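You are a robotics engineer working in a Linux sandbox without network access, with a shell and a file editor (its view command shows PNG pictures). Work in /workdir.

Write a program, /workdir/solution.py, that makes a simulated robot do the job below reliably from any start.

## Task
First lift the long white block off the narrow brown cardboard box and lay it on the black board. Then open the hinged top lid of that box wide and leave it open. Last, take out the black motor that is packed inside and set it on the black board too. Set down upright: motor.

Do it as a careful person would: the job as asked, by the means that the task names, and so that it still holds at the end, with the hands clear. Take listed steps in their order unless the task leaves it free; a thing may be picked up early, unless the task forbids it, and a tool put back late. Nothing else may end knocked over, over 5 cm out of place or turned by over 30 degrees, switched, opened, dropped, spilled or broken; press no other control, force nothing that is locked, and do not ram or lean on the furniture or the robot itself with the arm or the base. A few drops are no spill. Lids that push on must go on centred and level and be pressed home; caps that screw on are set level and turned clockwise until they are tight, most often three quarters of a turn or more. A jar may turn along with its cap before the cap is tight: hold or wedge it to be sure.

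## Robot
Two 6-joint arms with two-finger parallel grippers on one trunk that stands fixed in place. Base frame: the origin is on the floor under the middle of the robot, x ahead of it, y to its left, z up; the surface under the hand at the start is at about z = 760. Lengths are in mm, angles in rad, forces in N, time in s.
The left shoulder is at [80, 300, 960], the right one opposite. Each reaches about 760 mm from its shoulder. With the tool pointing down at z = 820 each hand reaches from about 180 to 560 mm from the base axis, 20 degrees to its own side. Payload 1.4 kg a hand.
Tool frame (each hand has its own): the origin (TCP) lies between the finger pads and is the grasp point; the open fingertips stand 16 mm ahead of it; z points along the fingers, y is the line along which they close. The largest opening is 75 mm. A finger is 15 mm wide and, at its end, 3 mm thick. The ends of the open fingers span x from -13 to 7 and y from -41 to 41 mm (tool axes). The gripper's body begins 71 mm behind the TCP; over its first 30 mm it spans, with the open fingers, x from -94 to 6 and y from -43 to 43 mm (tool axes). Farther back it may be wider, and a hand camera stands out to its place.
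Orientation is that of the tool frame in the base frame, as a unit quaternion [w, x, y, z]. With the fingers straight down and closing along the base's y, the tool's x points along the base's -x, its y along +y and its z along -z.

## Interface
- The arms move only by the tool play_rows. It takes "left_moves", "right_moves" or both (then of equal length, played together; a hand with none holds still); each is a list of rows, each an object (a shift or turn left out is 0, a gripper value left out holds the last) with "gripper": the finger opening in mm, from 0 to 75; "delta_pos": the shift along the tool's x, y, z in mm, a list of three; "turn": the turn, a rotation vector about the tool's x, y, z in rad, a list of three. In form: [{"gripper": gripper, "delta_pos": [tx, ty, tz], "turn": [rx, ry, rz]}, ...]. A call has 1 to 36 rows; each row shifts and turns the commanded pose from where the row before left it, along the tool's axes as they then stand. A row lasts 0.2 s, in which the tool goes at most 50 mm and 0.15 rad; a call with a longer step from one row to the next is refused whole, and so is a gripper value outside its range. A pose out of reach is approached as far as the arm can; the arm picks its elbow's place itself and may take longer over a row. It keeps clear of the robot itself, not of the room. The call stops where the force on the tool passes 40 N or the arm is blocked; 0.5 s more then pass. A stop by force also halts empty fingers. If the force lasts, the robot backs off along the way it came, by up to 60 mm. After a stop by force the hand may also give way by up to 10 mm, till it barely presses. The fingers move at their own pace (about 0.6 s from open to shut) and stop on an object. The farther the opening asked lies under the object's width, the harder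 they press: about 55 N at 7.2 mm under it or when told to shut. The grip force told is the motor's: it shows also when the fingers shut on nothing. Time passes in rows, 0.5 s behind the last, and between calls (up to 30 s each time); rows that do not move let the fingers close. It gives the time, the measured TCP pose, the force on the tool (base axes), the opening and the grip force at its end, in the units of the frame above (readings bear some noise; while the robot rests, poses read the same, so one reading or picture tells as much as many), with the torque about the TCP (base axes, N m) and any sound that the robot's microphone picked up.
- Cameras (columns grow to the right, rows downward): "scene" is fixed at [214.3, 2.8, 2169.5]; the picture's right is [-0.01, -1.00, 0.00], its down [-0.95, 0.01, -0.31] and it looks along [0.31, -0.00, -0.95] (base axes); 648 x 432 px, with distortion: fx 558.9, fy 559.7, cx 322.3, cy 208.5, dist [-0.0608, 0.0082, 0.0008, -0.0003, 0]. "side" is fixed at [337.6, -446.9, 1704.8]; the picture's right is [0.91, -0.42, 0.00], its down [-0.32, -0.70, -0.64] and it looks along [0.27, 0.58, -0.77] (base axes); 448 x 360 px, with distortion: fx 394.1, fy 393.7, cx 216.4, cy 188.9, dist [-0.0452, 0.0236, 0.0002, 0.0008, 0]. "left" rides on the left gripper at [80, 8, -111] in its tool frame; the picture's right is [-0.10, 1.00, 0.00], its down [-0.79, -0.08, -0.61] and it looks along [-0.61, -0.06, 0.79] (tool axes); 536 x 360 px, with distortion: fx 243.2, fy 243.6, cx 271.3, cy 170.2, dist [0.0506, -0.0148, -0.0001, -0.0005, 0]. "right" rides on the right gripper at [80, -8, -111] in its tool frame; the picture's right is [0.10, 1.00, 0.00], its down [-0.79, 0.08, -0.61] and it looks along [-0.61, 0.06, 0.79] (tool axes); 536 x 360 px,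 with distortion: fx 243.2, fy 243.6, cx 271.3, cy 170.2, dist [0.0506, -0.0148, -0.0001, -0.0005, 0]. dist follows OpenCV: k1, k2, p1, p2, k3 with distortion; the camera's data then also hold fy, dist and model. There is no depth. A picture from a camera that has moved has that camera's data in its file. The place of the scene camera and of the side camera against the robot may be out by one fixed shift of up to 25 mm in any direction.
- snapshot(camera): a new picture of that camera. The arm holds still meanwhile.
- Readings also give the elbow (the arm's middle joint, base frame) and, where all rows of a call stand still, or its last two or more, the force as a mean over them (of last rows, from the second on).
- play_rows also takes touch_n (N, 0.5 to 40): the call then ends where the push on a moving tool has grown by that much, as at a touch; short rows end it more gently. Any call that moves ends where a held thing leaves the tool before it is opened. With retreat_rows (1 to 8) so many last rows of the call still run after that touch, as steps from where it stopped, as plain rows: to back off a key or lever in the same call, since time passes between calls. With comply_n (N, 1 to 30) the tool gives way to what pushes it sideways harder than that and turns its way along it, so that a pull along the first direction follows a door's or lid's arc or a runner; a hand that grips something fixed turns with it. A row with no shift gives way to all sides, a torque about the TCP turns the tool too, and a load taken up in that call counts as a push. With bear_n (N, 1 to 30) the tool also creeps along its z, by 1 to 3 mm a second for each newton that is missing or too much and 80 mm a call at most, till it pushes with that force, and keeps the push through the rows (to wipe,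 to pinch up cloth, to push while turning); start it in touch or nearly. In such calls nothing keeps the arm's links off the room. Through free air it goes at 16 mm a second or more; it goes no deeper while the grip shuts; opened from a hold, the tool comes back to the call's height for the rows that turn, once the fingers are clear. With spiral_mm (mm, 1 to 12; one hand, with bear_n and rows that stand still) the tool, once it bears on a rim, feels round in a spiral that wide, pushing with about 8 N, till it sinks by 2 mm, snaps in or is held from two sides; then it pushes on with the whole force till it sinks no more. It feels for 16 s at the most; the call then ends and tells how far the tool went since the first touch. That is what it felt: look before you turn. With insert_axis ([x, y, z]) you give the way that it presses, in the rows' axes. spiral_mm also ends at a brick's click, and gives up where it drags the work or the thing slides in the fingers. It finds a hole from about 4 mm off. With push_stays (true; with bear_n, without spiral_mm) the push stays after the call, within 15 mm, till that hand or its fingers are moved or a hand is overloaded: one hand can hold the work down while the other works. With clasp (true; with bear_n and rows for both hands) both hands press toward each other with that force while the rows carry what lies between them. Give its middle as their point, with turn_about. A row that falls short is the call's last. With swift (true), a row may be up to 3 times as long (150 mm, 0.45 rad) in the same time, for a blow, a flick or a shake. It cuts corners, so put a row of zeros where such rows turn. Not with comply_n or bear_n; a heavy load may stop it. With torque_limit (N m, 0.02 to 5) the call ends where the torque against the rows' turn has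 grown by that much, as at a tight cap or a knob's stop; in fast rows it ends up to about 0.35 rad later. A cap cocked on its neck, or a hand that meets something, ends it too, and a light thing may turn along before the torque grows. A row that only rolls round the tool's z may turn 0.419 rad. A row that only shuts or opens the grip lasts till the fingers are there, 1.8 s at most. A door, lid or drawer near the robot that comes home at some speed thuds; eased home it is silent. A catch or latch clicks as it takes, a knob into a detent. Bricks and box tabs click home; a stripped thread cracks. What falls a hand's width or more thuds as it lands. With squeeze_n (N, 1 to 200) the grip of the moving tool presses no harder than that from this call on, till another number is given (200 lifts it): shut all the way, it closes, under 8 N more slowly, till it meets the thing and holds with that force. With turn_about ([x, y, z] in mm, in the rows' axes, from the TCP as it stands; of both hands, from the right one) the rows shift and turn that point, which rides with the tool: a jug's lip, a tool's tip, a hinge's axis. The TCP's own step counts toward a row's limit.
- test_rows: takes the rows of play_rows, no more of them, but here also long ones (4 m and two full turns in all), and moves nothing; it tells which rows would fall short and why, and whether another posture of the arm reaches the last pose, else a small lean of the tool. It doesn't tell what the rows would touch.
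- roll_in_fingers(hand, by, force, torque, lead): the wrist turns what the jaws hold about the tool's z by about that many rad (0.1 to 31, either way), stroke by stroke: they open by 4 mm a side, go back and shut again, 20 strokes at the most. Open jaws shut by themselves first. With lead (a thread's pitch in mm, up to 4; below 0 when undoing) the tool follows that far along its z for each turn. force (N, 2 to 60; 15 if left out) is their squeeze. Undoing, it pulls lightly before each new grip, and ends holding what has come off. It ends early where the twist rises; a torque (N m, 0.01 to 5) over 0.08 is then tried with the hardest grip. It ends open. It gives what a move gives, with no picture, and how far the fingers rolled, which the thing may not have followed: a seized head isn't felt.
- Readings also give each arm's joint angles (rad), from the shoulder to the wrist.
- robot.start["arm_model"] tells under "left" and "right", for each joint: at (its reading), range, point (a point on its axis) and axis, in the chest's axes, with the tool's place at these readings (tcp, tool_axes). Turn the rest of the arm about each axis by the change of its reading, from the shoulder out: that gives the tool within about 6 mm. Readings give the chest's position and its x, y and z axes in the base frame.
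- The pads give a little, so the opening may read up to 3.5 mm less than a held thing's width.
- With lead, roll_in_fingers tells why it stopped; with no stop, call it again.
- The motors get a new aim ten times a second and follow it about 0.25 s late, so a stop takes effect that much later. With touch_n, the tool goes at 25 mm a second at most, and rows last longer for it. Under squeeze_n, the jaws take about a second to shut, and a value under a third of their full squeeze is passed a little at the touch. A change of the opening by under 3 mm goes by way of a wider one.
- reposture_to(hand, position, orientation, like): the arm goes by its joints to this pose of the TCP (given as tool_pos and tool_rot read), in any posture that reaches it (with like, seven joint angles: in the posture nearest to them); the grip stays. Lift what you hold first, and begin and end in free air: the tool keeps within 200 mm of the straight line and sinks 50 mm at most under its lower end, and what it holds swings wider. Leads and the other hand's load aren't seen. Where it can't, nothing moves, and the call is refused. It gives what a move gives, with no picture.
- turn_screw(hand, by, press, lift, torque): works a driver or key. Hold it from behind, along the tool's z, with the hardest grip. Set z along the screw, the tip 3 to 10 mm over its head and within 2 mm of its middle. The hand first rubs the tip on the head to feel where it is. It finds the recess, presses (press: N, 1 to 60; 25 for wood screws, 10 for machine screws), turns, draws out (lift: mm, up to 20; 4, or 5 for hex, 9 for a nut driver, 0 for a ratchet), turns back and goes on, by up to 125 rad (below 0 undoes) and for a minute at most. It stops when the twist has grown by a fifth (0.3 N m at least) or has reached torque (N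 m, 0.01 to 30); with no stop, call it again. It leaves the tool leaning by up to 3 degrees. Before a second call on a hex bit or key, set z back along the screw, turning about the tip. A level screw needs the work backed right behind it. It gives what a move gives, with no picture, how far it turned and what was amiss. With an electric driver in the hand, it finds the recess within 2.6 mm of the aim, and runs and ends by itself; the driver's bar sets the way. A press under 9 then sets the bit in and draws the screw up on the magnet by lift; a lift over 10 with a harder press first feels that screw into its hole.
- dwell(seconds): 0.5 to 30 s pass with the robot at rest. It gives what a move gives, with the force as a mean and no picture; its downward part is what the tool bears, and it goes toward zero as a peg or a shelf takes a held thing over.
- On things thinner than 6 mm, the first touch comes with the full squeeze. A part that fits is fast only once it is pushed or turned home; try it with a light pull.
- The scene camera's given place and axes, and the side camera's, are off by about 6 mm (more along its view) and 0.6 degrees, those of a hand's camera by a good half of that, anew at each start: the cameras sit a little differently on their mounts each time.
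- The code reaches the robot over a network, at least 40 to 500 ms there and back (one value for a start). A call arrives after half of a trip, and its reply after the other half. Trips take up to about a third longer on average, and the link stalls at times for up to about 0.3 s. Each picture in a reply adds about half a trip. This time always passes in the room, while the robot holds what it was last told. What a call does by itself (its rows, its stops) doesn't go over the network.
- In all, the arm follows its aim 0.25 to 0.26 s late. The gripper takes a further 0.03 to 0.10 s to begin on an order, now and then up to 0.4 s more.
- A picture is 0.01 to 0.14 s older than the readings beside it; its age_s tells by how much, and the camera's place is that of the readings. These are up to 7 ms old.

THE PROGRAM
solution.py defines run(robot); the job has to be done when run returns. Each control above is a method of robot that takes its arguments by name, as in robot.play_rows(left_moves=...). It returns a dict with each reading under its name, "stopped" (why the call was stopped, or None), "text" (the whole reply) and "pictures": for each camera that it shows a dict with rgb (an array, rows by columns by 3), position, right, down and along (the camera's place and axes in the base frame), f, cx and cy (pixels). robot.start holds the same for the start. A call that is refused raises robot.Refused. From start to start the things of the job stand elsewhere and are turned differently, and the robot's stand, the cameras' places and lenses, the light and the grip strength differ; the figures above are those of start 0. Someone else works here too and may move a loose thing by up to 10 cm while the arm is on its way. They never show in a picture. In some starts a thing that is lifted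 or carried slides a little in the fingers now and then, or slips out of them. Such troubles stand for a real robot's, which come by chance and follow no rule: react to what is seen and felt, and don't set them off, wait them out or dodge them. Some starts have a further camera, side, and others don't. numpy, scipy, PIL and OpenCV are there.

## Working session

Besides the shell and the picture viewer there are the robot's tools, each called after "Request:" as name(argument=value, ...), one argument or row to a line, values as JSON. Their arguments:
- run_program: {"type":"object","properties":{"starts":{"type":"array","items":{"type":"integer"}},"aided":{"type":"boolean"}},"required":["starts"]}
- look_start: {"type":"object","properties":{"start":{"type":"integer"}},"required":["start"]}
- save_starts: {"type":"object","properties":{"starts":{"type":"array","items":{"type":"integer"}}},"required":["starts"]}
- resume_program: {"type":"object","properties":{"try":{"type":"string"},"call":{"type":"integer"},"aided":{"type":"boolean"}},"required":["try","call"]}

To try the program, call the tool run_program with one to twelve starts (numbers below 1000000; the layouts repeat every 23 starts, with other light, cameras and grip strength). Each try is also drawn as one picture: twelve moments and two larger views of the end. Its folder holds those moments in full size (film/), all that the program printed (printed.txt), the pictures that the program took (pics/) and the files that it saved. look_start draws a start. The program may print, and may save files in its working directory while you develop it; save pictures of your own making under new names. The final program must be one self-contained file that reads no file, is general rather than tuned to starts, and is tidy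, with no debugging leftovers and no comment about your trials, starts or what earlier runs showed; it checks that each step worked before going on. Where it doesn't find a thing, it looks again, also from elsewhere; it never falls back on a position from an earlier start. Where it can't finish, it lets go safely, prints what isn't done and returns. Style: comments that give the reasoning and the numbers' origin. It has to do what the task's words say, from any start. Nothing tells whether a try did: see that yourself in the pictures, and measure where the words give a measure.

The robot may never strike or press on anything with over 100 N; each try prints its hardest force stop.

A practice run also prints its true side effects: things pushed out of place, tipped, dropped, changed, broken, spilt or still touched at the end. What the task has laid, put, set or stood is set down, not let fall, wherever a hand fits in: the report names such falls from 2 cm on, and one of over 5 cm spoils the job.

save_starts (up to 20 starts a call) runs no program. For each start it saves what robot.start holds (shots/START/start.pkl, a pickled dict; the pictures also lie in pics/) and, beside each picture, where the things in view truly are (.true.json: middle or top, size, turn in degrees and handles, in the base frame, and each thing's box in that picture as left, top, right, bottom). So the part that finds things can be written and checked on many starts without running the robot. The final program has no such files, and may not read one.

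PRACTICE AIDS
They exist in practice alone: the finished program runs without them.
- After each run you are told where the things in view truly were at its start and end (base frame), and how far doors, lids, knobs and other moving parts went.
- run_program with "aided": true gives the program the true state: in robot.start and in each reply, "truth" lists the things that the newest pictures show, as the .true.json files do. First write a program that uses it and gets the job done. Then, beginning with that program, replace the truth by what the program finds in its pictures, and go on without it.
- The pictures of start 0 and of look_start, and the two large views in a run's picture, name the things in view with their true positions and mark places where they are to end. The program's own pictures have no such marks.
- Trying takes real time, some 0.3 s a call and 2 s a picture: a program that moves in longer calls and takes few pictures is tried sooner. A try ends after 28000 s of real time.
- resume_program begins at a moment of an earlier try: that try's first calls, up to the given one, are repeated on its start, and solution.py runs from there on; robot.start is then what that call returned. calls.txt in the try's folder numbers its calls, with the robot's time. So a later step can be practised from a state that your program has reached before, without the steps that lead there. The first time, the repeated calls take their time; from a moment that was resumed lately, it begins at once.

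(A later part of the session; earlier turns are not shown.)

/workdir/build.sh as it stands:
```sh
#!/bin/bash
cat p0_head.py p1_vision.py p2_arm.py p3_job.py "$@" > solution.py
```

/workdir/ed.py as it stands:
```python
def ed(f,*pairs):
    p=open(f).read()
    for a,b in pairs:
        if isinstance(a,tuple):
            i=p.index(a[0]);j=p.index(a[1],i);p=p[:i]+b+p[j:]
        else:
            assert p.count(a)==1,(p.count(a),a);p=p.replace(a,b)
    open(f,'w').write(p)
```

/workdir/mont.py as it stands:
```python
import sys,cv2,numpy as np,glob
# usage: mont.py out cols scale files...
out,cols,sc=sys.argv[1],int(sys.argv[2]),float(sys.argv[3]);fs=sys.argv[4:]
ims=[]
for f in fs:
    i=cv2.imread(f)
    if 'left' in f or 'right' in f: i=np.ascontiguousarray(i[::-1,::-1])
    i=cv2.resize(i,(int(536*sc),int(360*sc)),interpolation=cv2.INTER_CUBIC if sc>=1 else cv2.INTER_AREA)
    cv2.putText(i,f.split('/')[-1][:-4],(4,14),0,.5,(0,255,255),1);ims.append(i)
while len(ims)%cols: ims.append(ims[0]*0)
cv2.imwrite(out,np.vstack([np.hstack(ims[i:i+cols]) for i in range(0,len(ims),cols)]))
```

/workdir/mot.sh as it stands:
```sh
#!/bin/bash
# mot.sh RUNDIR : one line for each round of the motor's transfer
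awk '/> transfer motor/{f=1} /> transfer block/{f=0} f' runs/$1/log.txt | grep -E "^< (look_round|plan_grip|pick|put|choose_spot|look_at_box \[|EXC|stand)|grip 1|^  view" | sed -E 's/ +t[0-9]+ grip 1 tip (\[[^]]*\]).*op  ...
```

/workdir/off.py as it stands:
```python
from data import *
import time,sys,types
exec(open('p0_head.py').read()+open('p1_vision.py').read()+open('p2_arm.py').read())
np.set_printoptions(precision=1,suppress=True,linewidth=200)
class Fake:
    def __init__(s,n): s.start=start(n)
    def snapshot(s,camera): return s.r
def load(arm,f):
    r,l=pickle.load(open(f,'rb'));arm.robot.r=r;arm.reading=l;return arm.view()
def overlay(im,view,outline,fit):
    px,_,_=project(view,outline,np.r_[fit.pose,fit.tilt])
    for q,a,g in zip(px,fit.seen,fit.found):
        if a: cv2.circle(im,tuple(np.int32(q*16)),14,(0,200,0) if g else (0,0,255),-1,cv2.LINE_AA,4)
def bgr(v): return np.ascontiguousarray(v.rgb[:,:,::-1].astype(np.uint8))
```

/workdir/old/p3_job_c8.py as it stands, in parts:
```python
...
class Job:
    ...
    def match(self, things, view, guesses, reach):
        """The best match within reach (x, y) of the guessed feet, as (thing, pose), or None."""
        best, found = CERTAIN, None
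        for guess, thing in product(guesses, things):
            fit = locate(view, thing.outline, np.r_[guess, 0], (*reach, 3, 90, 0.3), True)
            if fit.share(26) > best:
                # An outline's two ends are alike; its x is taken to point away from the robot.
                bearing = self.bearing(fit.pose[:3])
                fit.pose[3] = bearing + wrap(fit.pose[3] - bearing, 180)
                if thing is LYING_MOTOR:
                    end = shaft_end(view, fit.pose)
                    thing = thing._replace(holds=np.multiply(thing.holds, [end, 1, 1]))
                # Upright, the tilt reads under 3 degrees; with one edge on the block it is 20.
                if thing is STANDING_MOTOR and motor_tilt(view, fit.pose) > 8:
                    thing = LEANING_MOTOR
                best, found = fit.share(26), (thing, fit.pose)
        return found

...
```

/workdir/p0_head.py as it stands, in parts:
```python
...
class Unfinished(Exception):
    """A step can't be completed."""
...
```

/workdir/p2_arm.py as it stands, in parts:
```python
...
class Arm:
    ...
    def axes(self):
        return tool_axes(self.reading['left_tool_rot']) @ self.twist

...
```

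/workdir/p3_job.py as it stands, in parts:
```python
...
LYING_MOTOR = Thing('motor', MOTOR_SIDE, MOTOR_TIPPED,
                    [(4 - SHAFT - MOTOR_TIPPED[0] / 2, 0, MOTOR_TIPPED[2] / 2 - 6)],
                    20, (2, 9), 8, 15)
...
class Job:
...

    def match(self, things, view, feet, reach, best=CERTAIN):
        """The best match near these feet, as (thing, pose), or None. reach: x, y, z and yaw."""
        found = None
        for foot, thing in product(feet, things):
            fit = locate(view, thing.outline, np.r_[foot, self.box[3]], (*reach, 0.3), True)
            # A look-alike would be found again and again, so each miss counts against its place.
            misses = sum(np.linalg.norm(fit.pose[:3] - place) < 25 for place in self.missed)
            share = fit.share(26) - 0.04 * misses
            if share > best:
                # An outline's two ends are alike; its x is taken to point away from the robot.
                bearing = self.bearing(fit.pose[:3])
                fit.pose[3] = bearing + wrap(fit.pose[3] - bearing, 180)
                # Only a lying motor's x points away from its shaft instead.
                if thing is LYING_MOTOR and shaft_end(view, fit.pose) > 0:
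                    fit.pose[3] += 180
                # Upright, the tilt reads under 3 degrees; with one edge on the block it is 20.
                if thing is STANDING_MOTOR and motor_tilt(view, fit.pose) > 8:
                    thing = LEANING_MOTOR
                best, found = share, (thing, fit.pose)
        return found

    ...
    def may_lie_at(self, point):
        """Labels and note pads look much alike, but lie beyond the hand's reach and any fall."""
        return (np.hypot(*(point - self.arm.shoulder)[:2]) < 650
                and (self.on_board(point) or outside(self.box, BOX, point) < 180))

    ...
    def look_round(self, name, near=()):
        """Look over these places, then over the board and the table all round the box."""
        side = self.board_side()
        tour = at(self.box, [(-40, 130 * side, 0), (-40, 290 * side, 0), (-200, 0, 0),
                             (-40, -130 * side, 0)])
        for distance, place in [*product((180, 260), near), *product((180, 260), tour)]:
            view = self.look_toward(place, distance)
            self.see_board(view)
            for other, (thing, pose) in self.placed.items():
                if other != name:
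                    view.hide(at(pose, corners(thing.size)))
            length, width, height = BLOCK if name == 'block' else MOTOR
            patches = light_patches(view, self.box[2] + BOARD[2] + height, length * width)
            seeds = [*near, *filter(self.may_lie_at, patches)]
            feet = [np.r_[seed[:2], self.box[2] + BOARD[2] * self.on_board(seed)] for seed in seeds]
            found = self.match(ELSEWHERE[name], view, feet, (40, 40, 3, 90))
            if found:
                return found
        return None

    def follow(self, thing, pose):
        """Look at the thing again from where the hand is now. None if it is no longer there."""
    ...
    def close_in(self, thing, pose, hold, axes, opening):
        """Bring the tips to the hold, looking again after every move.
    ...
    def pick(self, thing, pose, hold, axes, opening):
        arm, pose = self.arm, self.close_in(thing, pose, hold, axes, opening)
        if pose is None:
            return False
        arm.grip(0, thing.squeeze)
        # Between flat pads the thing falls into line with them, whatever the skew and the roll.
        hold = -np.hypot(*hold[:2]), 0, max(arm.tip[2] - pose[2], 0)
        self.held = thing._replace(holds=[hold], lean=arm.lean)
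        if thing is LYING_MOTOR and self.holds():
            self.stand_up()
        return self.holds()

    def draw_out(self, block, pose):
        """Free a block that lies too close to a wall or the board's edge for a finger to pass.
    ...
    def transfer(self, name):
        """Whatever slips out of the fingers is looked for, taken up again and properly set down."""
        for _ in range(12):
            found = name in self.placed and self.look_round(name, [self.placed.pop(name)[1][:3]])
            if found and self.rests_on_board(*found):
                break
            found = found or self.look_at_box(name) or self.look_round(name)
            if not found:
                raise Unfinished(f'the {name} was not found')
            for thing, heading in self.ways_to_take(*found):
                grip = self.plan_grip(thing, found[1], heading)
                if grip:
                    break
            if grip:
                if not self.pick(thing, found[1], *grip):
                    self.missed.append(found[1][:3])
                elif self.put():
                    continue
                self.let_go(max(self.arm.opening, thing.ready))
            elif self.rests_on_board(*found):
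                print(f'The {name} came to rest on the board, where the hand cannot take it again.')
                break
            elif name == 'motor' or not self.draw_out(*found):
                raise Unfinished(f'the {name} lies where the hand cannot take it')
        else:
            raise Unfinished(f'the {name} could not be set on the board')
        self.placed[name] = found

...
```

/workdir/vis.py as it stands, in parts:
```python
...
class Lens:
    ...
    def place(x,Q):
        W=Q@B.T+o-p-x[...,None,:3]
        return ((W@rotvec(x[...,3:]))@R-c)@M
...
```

View /workdir/v/a.png

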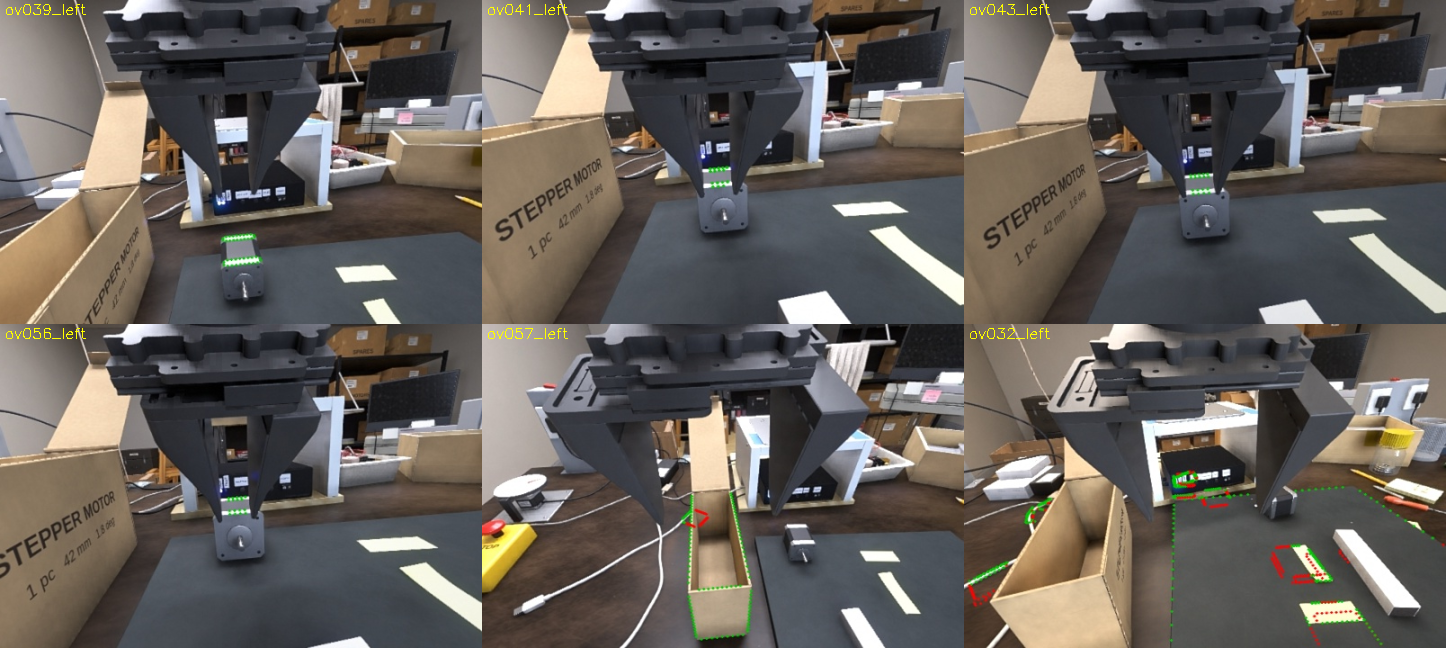

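```bash
cd /workdir; for f in p0_head p1_vision p2_arm p3_job; do cp $f.py old/${f}_c9.py; done; cat > e1.py <<'E'
from ed import ed
ed('p3_job.py',
("""            # A look-alike would be found again and again, so each miss counts against its place.
            misses = sum(np.linalg.norm(fit.pose[:3] - place) < 25 for place in self.missed)
            share = fit.share(26) - 0.04 * misses
""","""            # A look-alike would be found again and again, so each miss counts against its place.
            share = fit.share(26) - 0.04 * self.misses(fit.pose)
"""),
("""    def match(self, things""","""    def misses(self, pose):
        return sum(np.linalg.norm(pose[:3] - place) < 25 for place in self.missed)

    def match(self, things"""),
("""            if found:
                return found
        return None

    def follow""","""            if found and self.may_lie_at(found[1][:3]):
                return found
        return None

    def follow"""),
("""        arm, pose = self.arm, self.close_in(thing, pose, hold, axes, opening)
        if pose is None:
""","""        if thing is LYING_MOTOR:
            # Steep fingers touch its body as soon as they reach the shaft; leaning ones go farther.
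            hold = hold + [np.interp(np.degrees(np.arccos(-axes[2, 2])), (15, 36), (0, 7)), 0, 0]
        arm, pose = self.arm, self.close_in(thing, pose, hold, axes, opening)
        if pose is None:
"""),
("""            elif name == 'motor' or not self.draw_out(*found):
                raise Unfinished(f'the {name} lies where the hand cannot take it')
""","""            elif name == 'motor' or not self.draw_out(*found):
                self.missed.append(found[1][:3])
                if self.misses(found[1]) > 2:
                    raise Unfinished(f'the {name} lies where the hand cannot take it')
"""))
E
python3 e1.py; ./build.sh dbg.py x8.py
```

```text
(no output)
```

Request:
run_program(
  starts=[1047,1002,1003,1006,1007,1008],
)

```text
start 1047: the program ran to its end; ended at 283 s after 234 calls; force stops 0; side effects: none; picture: runs/043_start1047/film.png
truly, at the start (base frame, mm): white block middle [613.0, 160.0, 883.0]; black board middle [487.0, -99.0, 768.0], turned 87.0 degrees; cardboard box lid middle [588.0, 160.0, 874.0], turned to -0.0 degrees (shut 0.0, open 150.0); yellow sticky flag middle [524.0, -318.0, 760.0], turned 138.0 degrees; flat usb plug middle [466.0, 456.0, 764.0], turned -5.0 degrees; small screwdriver middle [563.0, -394.0, 767.0], turned -53.0 degrees; eraser middle [450.0, -520.0, 766.0], turned -110.0 degrees; usb lead middle [616.0, 304.0, 764.0]; cardboard box middle [591.0, 160.0, 816.0], turned 90.0 degrees; yellow sticky flag middle [521.0, -108.0, 779.0], turned -3.0 degrees; data plug middle [562.0, 456.0, 764.0], turned 30.0 degrees; driver bit middle [629.0, -398.0, 763.0], turned -88.0 degrees; sticky note pad middle [610.0, -439.0, 769.0], turned -70.0 degrees; yellow sticky flag middle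 [585.0, -126.0, 777.0], turned -96.0 degrees; yellow pencil middle [664.0, -426.0, 764.0], turned -92.0 degrees; data lead middle [717.0, 243.0, 766.0]
truly, at the end (base frame, mm): white block middle [432.0, -10.0, 785.0]; black board middle [487.0, -99.0, 768.0], turned 86.0 degrees; cardboard box lid middle [763.0, 160.0, 939.0], turned to 140.4 degrees (shut 0.0, open 150.0); long stepper motor middle [577.0, 12.0, 810.0], turned 15.0 degrees; eraser middle [450.0, -520.0, 766.0], turned -110.0 degrees; flat usb plug middle [466.0, 456.0, 764.0], turned -5.0 degrees; marker pen middle [460.0, -650.0, 769.0], turned -78.0 degrees; cardboard box middle [587.0, 161.0, 816.0], turned 90.0 degrees; data plug middle [562.0, 456.0, 764.0], turned 30.0 degrees; usb lead middle [616.0, 304.0, 764.0]; yellow sticky flag middle [524.0, -318.0, 760.0], turned 138.0 degrees; sticky note pad middle [610.0, -439.0, 769.0], turned -70.0 degrees; small screwdriver middle [563.0, -394.0, 767.0], turned -53.0 degrees; driver bit middle [629.0, -398.0, 763.0], turned -88.0 degrees; sponge middle [470.0, -820.0, 776.0]; yellow jar lid middle [711.0, -494.0, 844.0], turned -90.0 degrees
truly, parts that move: cardboard box lid turns from 0 (shut) to 150 (open) degrees: -0 at the start, -0 to 140.4 on the way, 140.4 at the end; jog button slides from 0 (shut) to 3 (open) mm: -0 at the start, -0 to -0 on the way, -0 at the end; red stop knob slides from 0 (shut) to 7 (open) mm: 0 at the start, 0 to 0 on the way, 0 at the end; control box power switch turns from -9 (shut) to 9 (open) degrees: 9 at the start, 9 to 9 on the way, 9 at the end; self test button slides from 0 (shut) to 2 (open) mm: -0 at the start, -0 to -0 on the way, -0 at the end; home button slides from 0 (shut) to 2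 (open) mm: -0 at the start, -0 to -0 on the way, -0 at the end; clear button slides from 0 (shut) to 2 (open) mm: -0 at the start, -0 to -0 on the way, -0 at the end
lay down -90 x 75 33 [566.7 -57.3 815.1]

start 1002: the program ran to its end; ended at 251 s after 176 calls; force stops 0; side effects: none; picture: runs/043_start1002/film.png
truly, at the start (base frame, mm): white block middle [583.0, 214.0, 883.0]; black board middle [542.0, -65.0, 769.0], turned -102.0 degrees; cardboard box lid middle [588.0, 210.0, 874.0], turned to -0.0 degrees (shut 0.0, open 150.0); yellow sticky flag middle [524.0, -268.0, 760.0], turned 138.0 degrees; eraser middle [450.0, -470.0, 766.0], turned -110.0 degrees; small screwdriver middle [563.0, -344.0, 767.0], turned -53.0 degrees; cardboard box middle [591.0, 210.0, 816.0], turned 90.0 degrees; flat usb plug middle [466.0, 506.0, 764.0], turned -5.0 degrees; usb lead middle [616.0, 354.0, 764.0]; sticky note pad middle [610.0, -389.0, 769.0], turned -70.0 degrees; driver bit middle [629.0, -348.0, 763.0], turned -88.0 degrees; data plug middle [562.0, 506.0, 764.0], turned 30.0 degrees; yellow sticky flag middle [511.0, -52.0, 779.0], turned 168.0 degrees; yellow pencil middle [664.0, -376.0, 764.0], turned -92.0 degrees; yellow sticky flag middle [449.0, -23.0, 777.0], turned 75.0 degrees; marker pen middle [460.0, -600.0, 769.0], turned -78.0 degrees
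truly, at the end (base frame, mm): white block middle [474.0, -115.0, 785.0]; black board middle [542.0, -65.0, 769.0], turned -102.0 degrees; cardboard box lid middle [769.0, 209.0, 935.0], turned to 143.4 degrees (shut 0.0, open 150.0); long stepper motor middle [623.0, -120.0, 811.0], turned 95.0 degrees; eraser middle [450.0, -470.0, 766.0], turned -110.0 degrees; marker pen middle [460.0, -600.0, 769.0], turned -78.0 degrees; cardboard box middle [589.0, 209.0, 816.0], turned 90.0 degrees; flat usb plug middle [466.0, 506.0, 764.0], turned -5.0 degrees; usb lead middle [616.0, 354.0, 764.0]; data plug middle [562.0, 506.0, 764.0], turned 30.0 degrees; sponge middle [470.0, -770.0, 776.0]; sticky note pad middle [610.0, -389.0, 769.0], turned -70.0 degrees; yellow sticky flag middle [449.0, -23.0, 777.0], turned 75.0 degrees; small screwdriver middle [563.0, -344.0, 767.0], turned -53.0 degrees; yellow sticky flag middle [524.0, -268.0, 760.0], turned 138.0 degrees; aa battery middle [650.0, -598.0, 767.0], turned 0.0 degrees
truly, parts that move: cardboard box lid turns from 0 (shut) to 150 (open) degrees: -0 at the start, -0 to 143.4 on the way, 143.4 at the end; jog button slides from 0 (shut) to 3 (open) mm: -0 at the start, -0 to -0 on the way, -0 at the end; red stop knob slides from 0 (shut) to 7 (open) mm: 0 at the start, 0 to 0 on the way, 0 at the end; self test button slides from 0 (shut) to 2 (open) mm: -0 at the start, -0 to -0 on the way, -0 at the end; control box power switch turns from -9 (shut) to 9 (open) degrees: 9 at the start, 9 to 9 on the way, 9 at the end; home button slides from 0 (shut) to 2 (open) mm: -0 at the start, -0 to -0 on the way, -0 at the end; clear button slides from 0 (shut) to 2 (open) mm: -0 at the start, -0 to -0 on the way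, -0 at the end
lay down 0 x -75 33 [613.  -57.8 814.6]
Not done: the motor upright on the board (the motor was not found).

start 1003: the program ran to its end; ended at 293 s after 276 calls; force stops 0; side effects: boxed motor tipped; picture: runs/043_start1003/film.png
truly, at the start (base frame, mm): white block middle [590.0, 160.0, 883.0]; black board middle [453.0, -123.0, 768.0], turned 177.0 degrees; cardboard box lid middle [588.0, 160.0, 874.0], turned to -0.0 degrees (shut 0.0, open 150.0); yellow sticky flag middle [524.0, -318.0, 760.0], turned 138.0 degrees; flat usb plug middle [466.0, 456.0, 764.0], turned -5.0 degrees; small screwdriver middle [563.0, -394.0, 767.0], turned -53.0 degrees; yellow sticky flag middle [462.0, -89.0, 779.0], turned 88.0 degrees; usb lead middle [616.0, 304.0, 764.0]; cardboard box middle [591.0, 160.0, 816.0], turned 90.0 degrees; eraser middle [450.0, -520.0, 766.0], turned -110.0 degrees; data plug middle [562.0, 456.0, 764.0], turned 30.0 degrees; driver bit middle [629.0, -398.0, 763.0], turned -88.0 degrees; sticky note pad middle [610.0, -439.0, 769.0], turned -70.0 degrees; yellow sticky flag middle [479.0, -24.0, 777.0], turned -5.0 degrees; yellow pencil middle [664.0, -426.0, 764.0], turned -92.0 degrees; data lead middle [717.0, 243.0, 766.0]
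truly, at the end (base frame, mm): white block middle [371.0, -120.0, 785.0]; black board middle [453.0, -123.0, 768.0], turned 177.0 degrees; cardboard box lid middle [765.0, 160.0, 937.0], turned to 141.4 degrees (shut 0.0, open 150.0); long stepper motor middle [510.0, -18.0, 798.0], turned -7.0 degrees; eraser middle [450.0, -520.0, 766.0], turned -110.0 degrees; flat usb plug middle [466.0, 456.0, 764.0], turned -5.0 degrees; marker pen middle [460.0, -650.0, 769.0], turned -78.0 degrees; cardboard box middle [588.0, 159.0, 816.0], turned 90.0 degrees; data plug middle [562.0, 456.0, 764.0], turned 30.0 degrees; usb lead middle [616.0, 304.0, 764.0]; yellow sticky flag middle [524.0, -318.0, 760.0], turned 138.0 degrees; small screwdriver middle [563.0, -394.0, 767.0], turned -53.0 degrees; sticky note pad middle [610.0, -439.0, 769.0], turned -70.0 degrees; driver bit middle [629.0, -398.0, 763.0], turned -88.0 degrees; yellow sticky flag middle [479.0, -24.0, 777.0], turned -5.0 degrees; yellow jar lid middle [711.0, -494.0, 844.0], turned -90.0 degrees
truly, parts that move: cardboard box lid turns from 0 (shut) to 150 (open) degrees: -0 at the start, -0 to 141.4 on the way, 141.4 at the end; jog button slides from 0 (shut) to 3 (open) mm: -0 at the start, -0 to -0 on the way, -0 at the end; red stop knob slides from 0 (shut) to 7 (open) mm: 0 at the start, 0 to 0 on the way, 0 at the end; self test button slides from 0 (shut) to 2 (open) mm: -0 at the start, -0 to -0 on the way, -0 at the end; home button slides from 0 (shut) to 2 (open) mm: -0 at the start, -0 to -0 on the way, -0 at the end; control box power switch turns from -9 (shut) to 9 (open) degrees: 9 at the start, 9 to 9 on the way, 9 at the end; clear button slides from 0 (shut) to 2 (open) mm: -0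 at the start, -0 to -0 on the way, -0 at the end
lay down -30 x 75 33 [396.9 -24.4 814.9]
Not done: the motor upright on the board (there is no room for the motor on the board).

start 1006: the program ran to its end; ended at 251 s after 217 calls; force stops 0; side effects: none; picture: runs/043_start1006/film.png
truly, at the start (base frame, mm): white block middle [623.0, 152.0, 883.0]; black board middle [584.0, -76.0, 768.0], turned -92.0 degrees; cardboard box lid middle [588.0, 160.0, 874.0], turned to -0.0 degrees (shut 0.0, open 150.0); yellow sticky flag middle [524.0, -318.0, 760.0], turned 138.0 degrees; flat usb plug middle [466.0, 456.0, 764.0], turned -5.0 degrees; small screwdriver middle [563.0, -394.0, 767.0], turned -53.0 degrees; eraser middle [450.0, -520.0, 766.0], turned -110.0 degrees; usb lead middle [616.0, 304.0, 764.0]; cardboard box middle [591.0, 160.0, 816.0], turned 90.0 degrees; data plug middle [562.0, 456.0, 764.0], turned 30.0 degrees; driver bit middle [629.0, -398.0, 763.0], turned -88.0 degrees; sticky note pad middle [610.0, -439.0, 769.0], turned -70.0 degrees; yellow sticky flag middle [485.0, -52.0, 777.0], turned 85.0 degrees; yellow sticky flag middle [549.0, -69.0, 779.0], turned 178.0 degrees; yellow pencil middle [664.0, -426.0, 764.0], turned -92.0 degrees; data lead middle [717.0, 243.0, 766.0]
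truly, at the end (base frame, mm): white block middle [567.0, -36.0, 785.0]; black board middle [584.0, -76.0, 768.0], turned -92.0 degrees; cardboard box lid middle [764.0, 161.0, 939.0], turned to 140.4 degrees (shut 0.0, open 150.0); long stepper motor middle [576.0, 62.0, 810.0], turned 9.0 degrees; eraser middle [450.0, -520.0, 766.0], turned -110.0 degrees; flat usb plug middle [466.0, 456.0, 764.0], turned -5.0 degrees; marker pen middle [460.0, -650.0, 769.0], turned -78.0 degrees; cardboard box middle [588.0, 161.0, 816.0], turned 90.0 degrees; usb lead middle [616.0, 304.0, 764.0]; data plug middle [562.0, 456.0, 764.0], turned 30.0 degrees; yellow sticky flag middle [524.0, -318.0, 760.0], turned 138.0 degrees; sticky note pad middle [610.0, -439.0, 769.0], turned -70.0 degrees; small screwdriver middle [563.0, -394.0, 767.0], turned -53.0 degrees; driver bit middle [629.0, -398.0, 763.0], turned -88.0 degrees; yellow jar lid middle [711.0, -494.0, 844.0], turned -90.0 degrees; yellow pencil middle [664.0, -426.0, 764.0], turned -92.0 degrees
truly, parts that move: cardboard box lid turns from 0 (shut) to 150 (open) degrees: -0 at the start, -0 to 140.4 on the way, 140.4 at the end; jog button slides from 0 (shut) to 3 (open) mm: -0 at the start, -0 to -0 on the way, -0 at the end; red stop knob slides from 0 (shut) to 7 (open) mm: 0 at the start, 0 to 0 on the way, 0 at the end; self test button slides from 0 (shut) to 2 (open) mm: -0 at the start, -0 to -0 on the way, -0 at the end; home button slides from 0 (shut) to 2 (open) mm: -0 at the start, -0 to -0 on the way, -0 at the end; clear button slides from 0 (shut) to 2 (open) mm: -0 at the start, -0 to -0 on the way, -0 at the end; control box power switch turns from -9 (shut) to 9 (open) degrees: 9 at the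 start, 9 to 9 on the way, 9 at the end
lay down -60 x 75 33 [560.6  58.9 808.3]

start 1007: the program ran to its end; ended at 541 s after 472 calls; force stops 0; side effects: none; picture: runs/043_start1007/film.png
truly, at the start (base frame, mm): white block middle [564.0, 228.0, 883.0]; black board middle [473.0, -71.0, 768.0], turned 175.0 degrees; cardboard box lid middle [588.0, 210.0, 874.0], turned to -0.0 degrees (shut 0.0, open 150.0); yellow sticky flag middle [524.0, -268.0, 760.0], turned 138.0 degrees; eraser middle [450.0, -470.0, 766.0], turned -110.0 degrees; small screwdriver middle [563.0, -344.0, 767.0], turned -53.0 degrees; cardboard box middle [591.0, 210.0, 816.0], turned 90.0 degrees; flat usb plug middle [466.0, 506.0, 764.0], turned -5.0 degrees; usb lead middle [616.0, 354.0, 764.0]; sticky note pad middle [610.0, -389.0, 769.0], turned -70.0 degrees; driver bit middle [629.0, -348.0, 763.0], turned -88.0 degrees; data plug middle [562.0, 506.0, 764.0], turned 30.0 degrees; yellow pencil middle [664.0, -376.0, 764.0], turned -92.0 degrees; yellow sticky flag middle [483.0, -37.0, 779.0], turned 86.0 degrees; yellow sticky flag middle [502.0, 27.0, 777.0], turned -7.0 degrees; marker pen middle [460.0, -600.0, 769.0], turned -78.0 degrees
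truly, at the end (base frame, mm): white block middle [403.0, 29.0, 785.0]; black board middle [473.0, -71.0, 768.0], turned 175.0 degrees; cardboard box lid middle [770.0, 210.0, 934.0], turned to 143.6 degrees (shut 0.0, open 150.0); long stepper motor middle [364.0, -145.0, 810.0], turned 7.0 degrees; eraser middle [450.0, -470.0, 766.0], turned -110.0 degrees; marker pen middle [460.0, -600.0, 769.0], turned -78.0 degrees; cardboard box middle [591.0, 210.0, 816.0], turned 90.0 degrees; flat usb plug middle [466.0, 506.0, 764.0], turned -5.0 degrees; usb lead middle [616.0, 354.0, 764.0]; data plug middle [562.0, 506.0, 764.0], turned 30.0 degrees; yellow sticky flag middle [502.0, 26.0, 777.0], turned -7.0 degrees; sponge middle [470.0, -770.0, 776.0]; sticky note pad middle [610.0, -389.0, 769.0], turned -70.0 degrees; small screwdriver middle [563.0, -344.0, 767.0], turned -53.0 degrees; yellow sticky flag middle [524.0, -268.0, 760.0], turned 138.0 degrees; yellow sticky flag middle [483.0, -37.0, 779.0], turned 86.0 degrees
truly, parts that move: cardboard box lid turns from 0 (shut) to 150 (open) degrees: -0 at the start, -0 to 143.6 on the way, 143.6 at the end; jog button slides from 0 (shut) to 3 (open) mm: -0 at the start, -0 to -0 on the way, -0 at the end; red stop knob slides from 0 (shut) to 7 (open) mm: 0 at the start, 0 to 0 on the way, 0 at the end; self test button slides from 0 (shut) to 2 (open) mm: -0 at the start, -0 to -0 on the way, -0 at the end; control box power switch turns from -9 (shut) to 9 (open) degrees: 9 at the start, 9 to 9 on the way, 9 at the end; home button slides from 0 (shut) to 2 (open) mm: -0 at the start, -0 to -0 on the way, -0 at the end; clear button slides from 0 (shut) to 2 (open) mm: -0 at the start, -0 to -0 on the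 way, -0 at the end
lay down -30 x 75 33 [580.7   3.4 820.8]

start 1008: the program ran to its end; ended at 371 s after 255 calls; force stops 0; side effects: boxed motor tipped; picture: runs/043_start1008/film.png
truly, at the start (base frame, mm): white block middle [604.0, 214.0, 883.0]; black board middle [584.0, -26.0, 768.0], turned -92.0 degrees; cardboard box lid middle [588.0, 210.0, 874.0], turned to -0.0 degrees (shut 0.0, open 150.0); yellow sticky flag middle [524.0, -268.0, 760.0], turned 138.0 degrees; eraser middle [450.0, -470.0, 766.0], turned -110.0 degrees; small screwdriver middle [563.0, -344.0, 767.0], turned -53.0 degrees; cardboard box middle [591.0, 210.0, 816.0], turned 90.0 degrees; flat usb plug middle [466.0, 506.0, 764.0], turned -5.0 degrees; usb lead middle [616.0, 354.0, 764.0]; sticky note pad middle [610.0, -389.0, 769.0], turned -70.0 degrees; driver bit middle [629.0, -348.0, 763.0], turned -88.0 degrees; data plug middle [562.0, 506.0, 764.0], turned 30.0 degrees; yellow pencil middle [664.0, -376.0, 764.0], turned -92.0 degrees; marker pen middle [460.0, -600.0, 769.0], turned -78.0 degrees; yellow sticky flag middle [485.0, -2.0, 777.0], turned 85.0 degrees; yellow sticky flag middle [549.0, -19.0, 779.0], turned 178.0 degrees
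truly, at the end (base frame, mm): white block middle [581.0, 37.0, 785.0]; black board middle [584.0, -27.0, 768.0], turned -92.0 degrees; cardboard box lid middle [771.0, 210.0, 930.0], turned to 146.7 degrees (shut 0.0, open 150.0); long stepper motor middle [534.0, -109.0, 798.0], turned 30.0 degrees; eraser middle [450.0, -470.0, 766.0], turned -110.0 degrees; marker pen middle [460.0, -600.0, 769.0], turned -78.0 degrees; cardboard box middle [588.0, 211.0, 816.0], turned 90.0 degrees; flat usb plug middle [466.0, 506.0, 764.0], turned -5.0 degrees; usb lead middle [616.0, 354.0, 764.0]; data plug middle [562.0, 506.0, 764.0], turned 30.0 degrees; sponge middle [470.0, -770.0, 776.0]; yellow sticky flag middle [485.0, -2.0, 777.0], turned 85.0 degrees; sticky note pad middle [610.0, -389.0, 769.0], turned -70.0 degrees; small screwdriver middle [563.0, -344.0, 767.0], turned -53.0 degrees; yellow sticky flag middle [524.0, -268.0, 760.0], turned 138.0 degrees; data lead middle [717.0, 293.0, 766.0]
truly, parts that move: cardboard box lid turns from 0 (shut) to 150 (open) degrees: -0 at the start, -0 to 146.7 on the way, 146.7 at the end; jog button slides from 0 (shut) to 3 (open) mm: -0 at the start, -0 to -0 on the way, -0 at the end; red stop knob slides from 0 (shut) to 7 (open) mm: 0 at the start, 0 to 0 on the way, 0 at the end; self test button slides from 0 (shut) to 2 (open) mm: -0 at the start, -0 to -0 on the way, -0 at the end; home button slides from 0 (shut) to 2 (open) mm: -0 at the start, -0 to -0 on the way, -0 at the end; control box power switch turns from -9 (shut) to 9 (open) degrees: 9 at the start, 9 to 9 on the way, 9 at the end; clear button slides from 0 (shut) to 2 (open) mm: -0 at the start, -0 to -0 on the way, -0 at the end
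lay down 0 x -75 33 [573.8 -60.  826.4]
Not done: the motor upright on the board (the motor could not be set on the board).
```

```bash
cd /workdir; for s in 1002 1003 1007 1008; do echo == $s; ./mot.sh 043_start$s; done
```

```text
== 1002
v23
B [587 211 763 -89] (42, 42, 67) 14 P head 0 lean 32 roll 0 14 v24 v25 v26 v27 v28 g4 pick True S [550 54 777 0] v29 v30 g30 put False g30 v31 v32 v33 v34 v35
R [649 71 774 -39] (42, 42, 67) 34 P head 0 lean 44 roll -6 34 v36 pick False g34 v37 v38 v39 v40 v41 v42 v43 v44 v45 v46
R None EXC transfer Unfinished('the motor was not found') g74
== 1003
v24
B [587 165 761 -88] (42, 42, 67) 14 P head 1 lean 32 roll 0 14 v25 v26 v27 v28 v29 g4 pick True S [389 -29 777 0] g0 put False g14 v30
B [569 162 761 -3] (42, 42, 67) 14 P head 1 lean 32 roll 0 14 v31 v32 g4 pick True S [389 -29 777 0] v33 v34 g30 put False g30 v35 v36 v37 v38 v39
R [391 2 776 57] (47, 42, 42) 20 P head -32 lean 32 roll 0 75 v40 v41 pick False g74 v42 v43 v44 v45 v46
R [330 -9 776 59] (47, 42, 42) 20 P head -31 lean 32 roll 0 75 v47 v48 v49 v50 v51 g47 pick True S [512 -48 776 -59] v52 v53 v54 g74 put True v55
R [513 -47 774 29] (47, 42, 42) 20 P head 29 lean 32 roll -12 75 v56 v57 v58 g43 pick True S [523 -26 775 -6] v59 v60 EXC S Unfinished('there is no room for the motor on the board') EXC put Unfinished
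== 1007
v22
B [589 209 764 -88] (42, 42, 67) 14 P head 1 lean 32 roll 0 14 v23 v24 g4 pick True S [579 11 783 1] v25 v26 g29 put False g29 v27 v28 v29
R [593 15 784 64] (47, 42, 42) 20 P head -26 lean 35 roll 0 75 v30 v31 v32 v33 v34 g0 pick False g74 v35 v36 v37
R [593 14 784 64] (47, 42, 42) 20 P head -26 lean 35 roll 0 75 v38 v39 v40 v41 v42 v43 v44 g46 pick True S [391 -85 782 -59] v45 v46 v47 g75 put True v48
R [ 402 -106 781 31] (47, 42, 42) 20 P head 32 lean 32 roll -12 75 v49 v50 v51 v52 v53 v54 v55 g42 pick True S [360 -63 784 3] v56 v57 g74 put True v58
R [349 -65 781 3] (47, 42, 42) 20 P head 4 lean 32 roll 0 20 v59 v60 v61 v62 v63 g0 pick False g20 v64 v65 v66 v67 v68
R [376 -53 780 6] (47, 42, 42) 20 P head 6 lean 32 roll 0 20 v69 v70 v71 v72 v73 v74 g0 pick False g19 v75 v76 v77 v78 v79
R [381 -54 780 7 ] (47, 42, 42) 20 P head 7 lean 32 roll 0 20 v80 v81 g0 pick False g20 v82 v83 v84 v85 v86
R [388 -57 780 10] (47, 42, 42) 20 P head 10 lean 32 roll 0 20 v87 v88 v89 v90 v91 g0 pick False g20 v92 v93 v94 v95 v96
R [398 -58 781 13] (47, 42, 42) 20 P head 14 lean 32 roll 0 75 v97 v98 v99 v100 g41 pick True S [568 5 784 -23] v101 S [563 -9 786 -23] v102 v103 g75 put True v104
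R [558 -10 783 -24 ] (47, 42, 42) 20 P head -24 lean 32 roll 0 20 v105 v106 v107 g4 g4 stand_up None pick True S [ 335 -159 786 0] v108 v109 g29 put True v110
R [ 351 -159 785 10 ] (42, 42, 67) 24
== 1008
v20
B [589 205 774 -89] (42, 42, 67) 14 P head 1 lean 23 roll 0 14 v21 v22 g4 pick True S [521 86 789 0] v23 v24 g30 put False g30 v25 v26 v27
R [576 -53 806 4] (42, 42, 67) 24 P head 1 lean 41 roll 0 24 v28 pick False g23 v29 v30 v31 v32 v33
R [562 -74 784 -86] (47, 42, 42) 20 P head 4 lean 44 roll 0 75 v34 pick False g75 v35 v36 v37
R [577 -51 806 5] (42, 42, 67) 24 P head 1 lean 41 roll 0 24 v38 pick False g23 v39 v40 v41 v42
R [583 -56 800 -85] (42, 42, 67) 24 P head 0 lean 44 roll 0 24 v43 pick False g24 v44 v45 v46
R [578 -51 806 5] (42, 42, 67) 24 P head 1 lean 41 roll 0 24 v47 pick False g23 v48 v49 v50 v51
R [580 -56 798 -85] (42, 42, 67) 24 P head 1 lean 44 roll 0 24 v52 v53 pick False g23 v54 v55 v56 v57 v58
R [645 116 812 73] (47, 42, 42) 20 P head -16 lean 32 roll 30 75 v59 pick False g74 v60 v61 v62 v63
R [ 523 -116 799 -84] (47, 42, 42) 20 P head 5 lean 41 roll -6 75 v64 pick False g74 v65 v66 v67
R [ 521 -116 797 -84] (47, 42, 42) 20 P head 5 lean 41 roll -6 75 v68 v69 v70 pick False g74 v71 v72 v73
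R [ 521 -115 799 -84] (47, 42, 42) 20 P head 5 lean 41 roll -6 75 v74 v75 v76 pick False g74 v77 v78 v79
R [ 525 -120 795 -84] (47, 42, 42) 20 P head 6 lean 44 roll -6 75 v80 pick False g74 EXC transfer Unfinished('the motor could not be set on the board') g74
```

```bash
cd /workdir; python3 mont.py v/a.png 3 0.9 runs/043_start1002/ov0{32,33,39}_left.jpg runs/043_start1008/ov0{27,28,64}_left.jpg runs/043_start1007/ov0{63,74}_left.jpg runs/043_start1003/ov060_left.jpg; awk '/view 27/{f=1} /view 29/{f=0} f' runs/043_start1008/log.txt | cut -c1-150 | head -40
```

```text
  view 27 
     fit ['BOARD_TOP']  [583.  -41.2 792.   88.6] [-0.1  0.6] 0.39 46
     fit ['BOARD_TOP'] W [551.8 -19.1 792.2  90.1] [1.9 2. ] 1.00 29
     fit [] W [512.2  19.3 807.6   0.1] [0. 0.] 0.65 26
     fit ['MOTOR_TOP'] W [508.   21.8 811.8  91.1] [-0. -0.] 0.65 26
     fit ['MOTOR_SIDE'] W [515.9  27.5 809.7  91.1] [-0. -0.] 0.55 20
     fit ['MOTOR_TOP'] W [576.8 -53.4 806.6   4.8] [0.2 0.1] 1.00 26
     fit ['MOTOR_TOP']  [576.4 -53.2 806.1   4.2] [1.5 1.7] 1.00 26
     fit []  [580.2 -53.5 809.3  10.3] [13.   0.2] 0.96 25
     fit ['MOTOR_SIDE'] W [579.3 -57.8 805.  -86.4] [0.3 0.1] 0.67 33
     fit ['MOTOR_TOP'] W [576.9 -53.5 806.5 -85.1] [0.2 0.1] 1.00 26
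     fit ['MOTOR_SIDE'] W [579.5 -58.  804.8 -86.4] [0.3 0.1] 0.67 33
     fit [] W [696.3 277.1 792.1  -1.6] [-0.  0.] 0.40 10
     fit ['MOTOR_TOP'] W [699.  276.7 792.1 -90.9] [-0.  0.] 0.50 11
     fit ['MOTOR_SIDE'] W [702.  278.2 792.2 -80.9] [-0.  0.] 0.40 10
< look_round [576.8 -53.4 806.6   4.8] (42, 42, 67) 24
> plan_grip motor 0.5444517448214307
< plan_grip [-4.   0.3 50.5] head 1 lean 41 roll 0 24.0
> pick motor 24.0
   t161 mv 6 tip [562.3 -45.6 952.4] aim [563.  -46.6 940.3] lean 42 bend 33 F [-10   9  -3] op 23.8  
  view 28 
     fit []  [576.8 -53.3 806.6   5.4] [0. 0.] 0.32 25
     fit ['MOTOR_TOP']  [576.8 -53.3 806.6   5.4] [0. 0.] 0.29 28
     fit [] W [576.8 -53.3 806.6   5.6] [0. 0.] 0.32 25
     fit ['MOTOR_TOP'] W [576.8 -53.3 806.6   5.6] [0. 0.] 0.29 28
< pick False
   t163 grip 1 tip [561.9 -46.6 952.8] aim None lean 42 bend 33 F [-4  5 -1] op 23.8  
> look_at_box motor
   t165 mv 7 tip [ 475.9  198.3 1015.6] aim [ 474.5  201.7 1027.3] lean 15 bend 51 F [ 1  0 -2] op 75.1  
```

View /workdir/v/a.png

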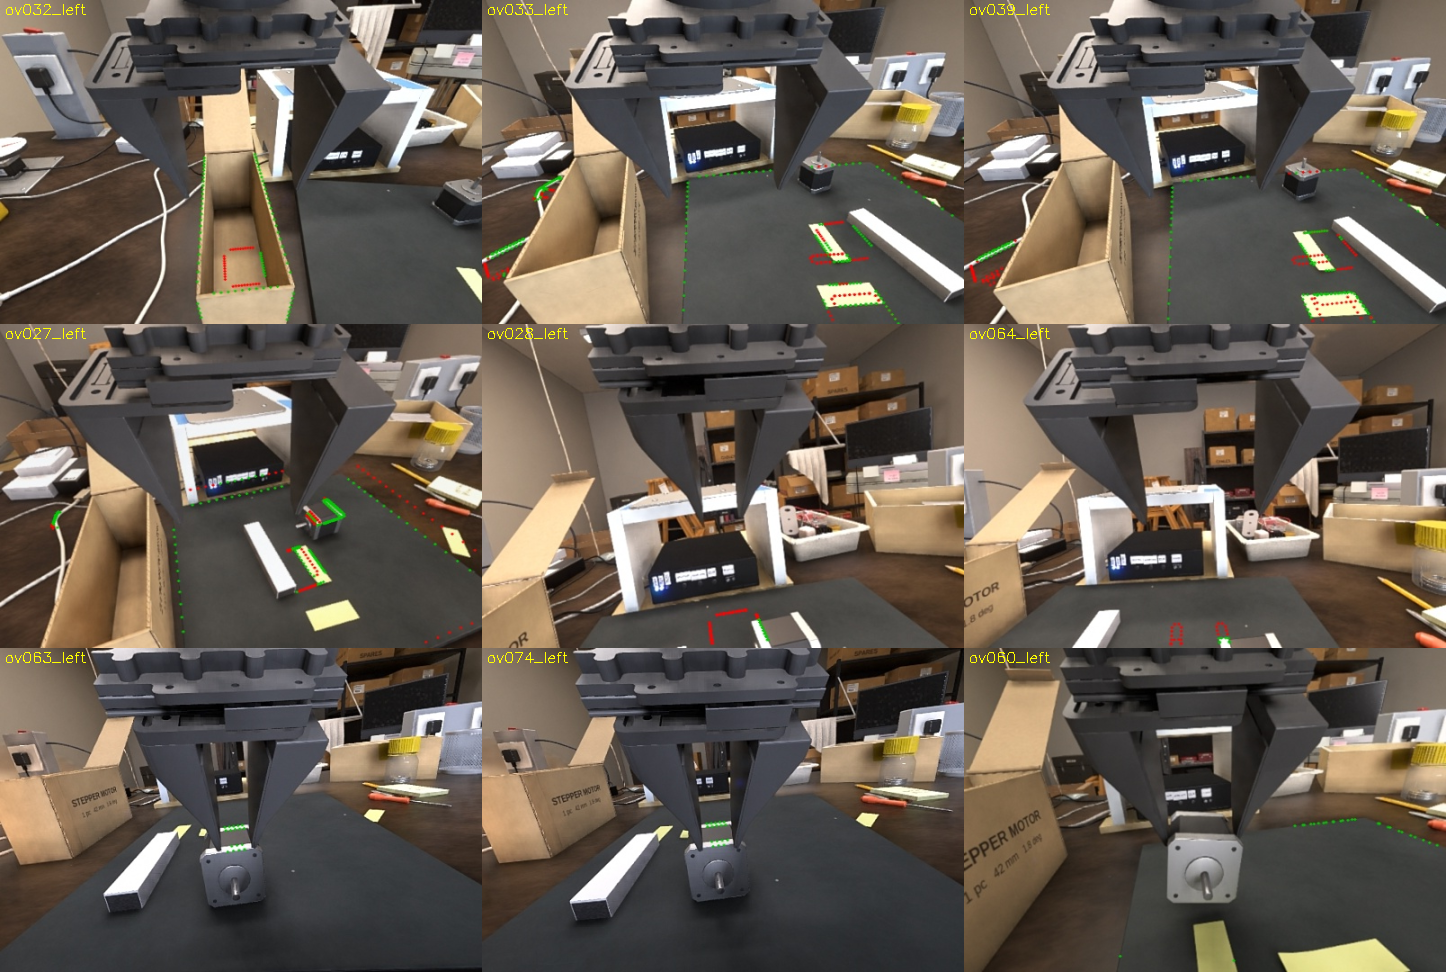

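```bash
cd /workdir; awk '/view 59/{f=1} /EXC put/{f=0} f' runs/043_start1003/log.txt | cut -c1-150 | head -20; grep BOARD_TOP runs/043_start1003/log.txt | tail -14 | cut -c1-100; echo; awk '/view 61/{f=1} /view 64/{f=0} f' runs/043_start1007/log.txt | cut -c1-130 | head -32; awk '/view 39/{f=1} f' runs/043_start1002/log.txt | grep -E "view|MOTOR_TOP'\] W \[[56]" | cut -c1-100 | head -40
```

```text
  view 59 
     fit ['BOARD_TOP']  [ 454.7 -118.9  758.4   -2. ] [ 0.9 -0.4] 0.65 13
     fit ['BOARD_TOP'] W [ 456.1 -117.7  757.5   -2.3] [ 0.9 -0.5] 0.60 12
   t283 mv 6 tip [517.3 -23.8 832.8] aim [519.4 -25.6 834.9] lean 32 bend 43 F [-5  4 -5] op 42.7  
  view 60 
     fit ['BOARD_TOP']  [ 456.2 -119.7  757.9   -2. ] [ 0.2 -0.2] 0.60 12
     fit ['BOARD_TOP'] W [ 473.2 -195.5  754.     5.5] [ 4.3 -2.3] 0.80 16
> choose_spot motor
< EXC choose_spot Unfinished('there is no room for the motor on the board')
     fit ['BOARD_TOP']  [ 454.6 -119.5  757.7   -1.5] [0.2 0.2] 1.00 44
     fit ['BOARD_TOP']  [ 457.6 -117.2  760.3   -1.6] [-0.1  0.7] 1.00 46
     fit ['BOARD_TOP']  [ 454.  -118.5  759.1   -1.9] [0.1 0. ] 1.00 37
     fit ['BOARD_TOP']  [ 455.  -118.8  757.5   -1.4] [0.4 0. ] 1.00 43
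     fit ['BOARD_TOP']  [ 455.9 -118.3  759.7   -1.7] [0.1 0.5] 1.00 43
     fit ['BOARD_TOP']  [ 456.1 -116.3  759.6   -1.9] [-0.2  0.8] 0.98 48
     fit ['BOARD_TOP']  [ 456.2 -118.5  758.8   -1.7] [-1.4  1.1] 0.80 16
     fit ['BOARD_TOP'] W [ 456.9 -139.7  757.6    0.3] [-0.1  0.3] 0.75 16
     fit ['BOARD_TOP']  [ 455.8 -117.9  759.1   -1.6] [-1.5  1.2] 1.00 20
     fit ['BOARD_TOP']  [ 453.6 -120.2  758.3   -1.6] [0.3 0.2] 1.00 43
     fit ['BOARD_TOP']  [ 454.7 -118.9  758.4   -2. ] [ 0.9 -0.4] 0.65 13
     fit ['BOARD_TOP'] W [ 456.1 -117.7  757.5   -2.3] [ 0.9 -0.5] 0.60 12
     fit ['BOARD_TOP']  [ 456.2 -119.7  757.9   -2. ] [ 0.2 -0.2] 0.60 12
     fit ['BOARD_TOP'] W [ 473.2 -195.5  754.     5.5] [ 4.3 -2.3] 0.80 16

  view 61 
     fit ['MOTOR_SIDE']  [357.9 -68.  777.9   7.9] [-0.   0.1] 0.85 18
   t292 mv 1 tip [319.4 -71.2 824.7] aim [320.4 -73.2 827.9] lean 32 bend 80 F [-2  5  0] op 19.5  
  view 62 
     fit ['MOTOR_SIDE']  [360.2 -67.6 777.8   9. ] [-0.  0.] 0.90 18
   t293 mv 1 tip [323.5 -72.5 827.7] aim [322.9 -73.5 827.8] lean 32 bend 79 F [-2  4  0] op 19.5  
  view 63 
     fit ['MOTOR_SIDE']  [359.7 -67.7 777.8  10. ] [-0. -0.] 0.85 17
   t295 mv 4 tip [326.9 -77.4 825.9] aim [322.5 -74.3 801.8] lean 33 bend 79 F [-3  1 10] op 19.4  
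   t296 mv 1 tip [326.9 -77.6 825.7] aim [326.9 -77.4 822.9] lean 33 bend 80 F [-3  2 11] op 19.4  
   t296 mv 1 tip [327.  -77.6 825.5] aim [326.9 -77.6 822.7] lean 33 bend 80 F [-4  2 13] op 19.4  
   t297 mv 1 tip [332.2 -84.1 822.2] aim [327.  -77.6 822.5] lean 35 bend 80 F [-4  0 13] op 19.7  
   t298 mv 1 tip [332.4 -84.5 822. ] aim [332.2 -84.1 819.2] lean 35 bend 80 F [-3  0 12] op 19.8  
   t299 mv 1 tip [332.1 -85.  821.4] aim [332.4 -84.5 819. ] lean 35 bend 80 F [-4  1 15] op 19.8  
   t300 mv 1 tip [332.6 -84.2 822.2] aim [332.1 -85.  831.8] lean 35 bend 80 F [-3  1  8] op 19.7  
   t301 grip 1 tip [329.9 -83.  819.3] aim None lean 34 bend 80 F [-2  0  9] op 0.0  
< pick False
   t302 grip 1 tip [326.9 -80.  805.4] aim None lean 33 bend 81 F [-3  4  3] op 20.1  
   t304 mv 3 tip [323.  -70.1 821.7] aim [326.9 -80.  840.4] lean 32 bend 78 F [ 0 -2 -4] op 20.1  
> look_at_box motor
   t305 mv 4 tip [324.9 -69.  933.4] aim [323.  -70.1 933. ] lean 32 bend 62 F [ 0  0 -2] op 20.1  
   t307 mv 9 tip [ 473.8  206.1 1000.6] aim [474.1 206.9 997.7] lean 17 bend 48 F [-8  2 -4] op 74.9  
  view 39 
     fit ['MOTOR_TOP'] W [592.  311.4 758.8 -58.3] [ 0. -0.] 0.42 24
  view 40 
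     fit ['MOTOR_TOP'] W [643.5  -2.4 773.2 -41. ] [0.  0.2] 0.57 40
  view 41 
     fit ['MOTOR_TOP'] W [518.  454.7 757.5 -14.9] [-0.1  0.1] 0.35 40
     fit ['MOTOR_TOP'] W [654.1  66.6 773.7  54.1] [0.1 0.2] 0.74 38
     fit ['MOTOR_TOP'] W [654.5  66.2 773.4  50.5] [0.1 0.2] 0.55 38
  view 42 
     fit ['MOTOR_TOP'] W [654.5 350.9 758.9  23.7] [-0. -0.] 0.50 40
     fit ['MOTOR_TOP'] W [699.7 258.6 758.7  40.9] [-0.  0.] 0.43 23
  view 43 
     fit ['MOTOR_TOP'] W [637.8 323.4 758.6  17. ] [-0. -0.] 0.47 40
  view 44 
  view 45 
     fit ['MOTOR_TOP'] W [526.  462.7 757.7  76.3] [-0.1  0.1] 0.38 40
  view 46 
     fit ['MOTOR_TOP'] W [609.6 343.2 759.2   7.4] [-0. -0.] 0.45 40
```

```bash
cd /workdir; python3 mont.py v/a.png 3 0.9 runs/043_start1002/ov0{40,44,43}_left.jpg; cat t10.py | head -20
```

```text
from off import *
def getview(f):
    d=pickle.load(open(f,'rb'));v=View(d['picture'],d['place'],d['axes'],d['pivot']);v.clear=d['clear'];return v,d
if __name__=='__main__':
  for n in (3,4,5,8):
    v,d=getview(f'runs/012_start0/view{n:03d}.pkl');b=locate(v,SHUT_BOX,d['box'],(5,5,4,1.5,1.2));v.straighten(-np.r_[b.tilt,0])
    for sz in (2,.1):
        f=locate(v,BLOCK_SIDES,b.pose+[0,0,115,0],(110,60,sz,90,.3),True);print(within(b.pose,f.pose[:3]),f.pose[3],f.share(),f.seen.sum())
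```

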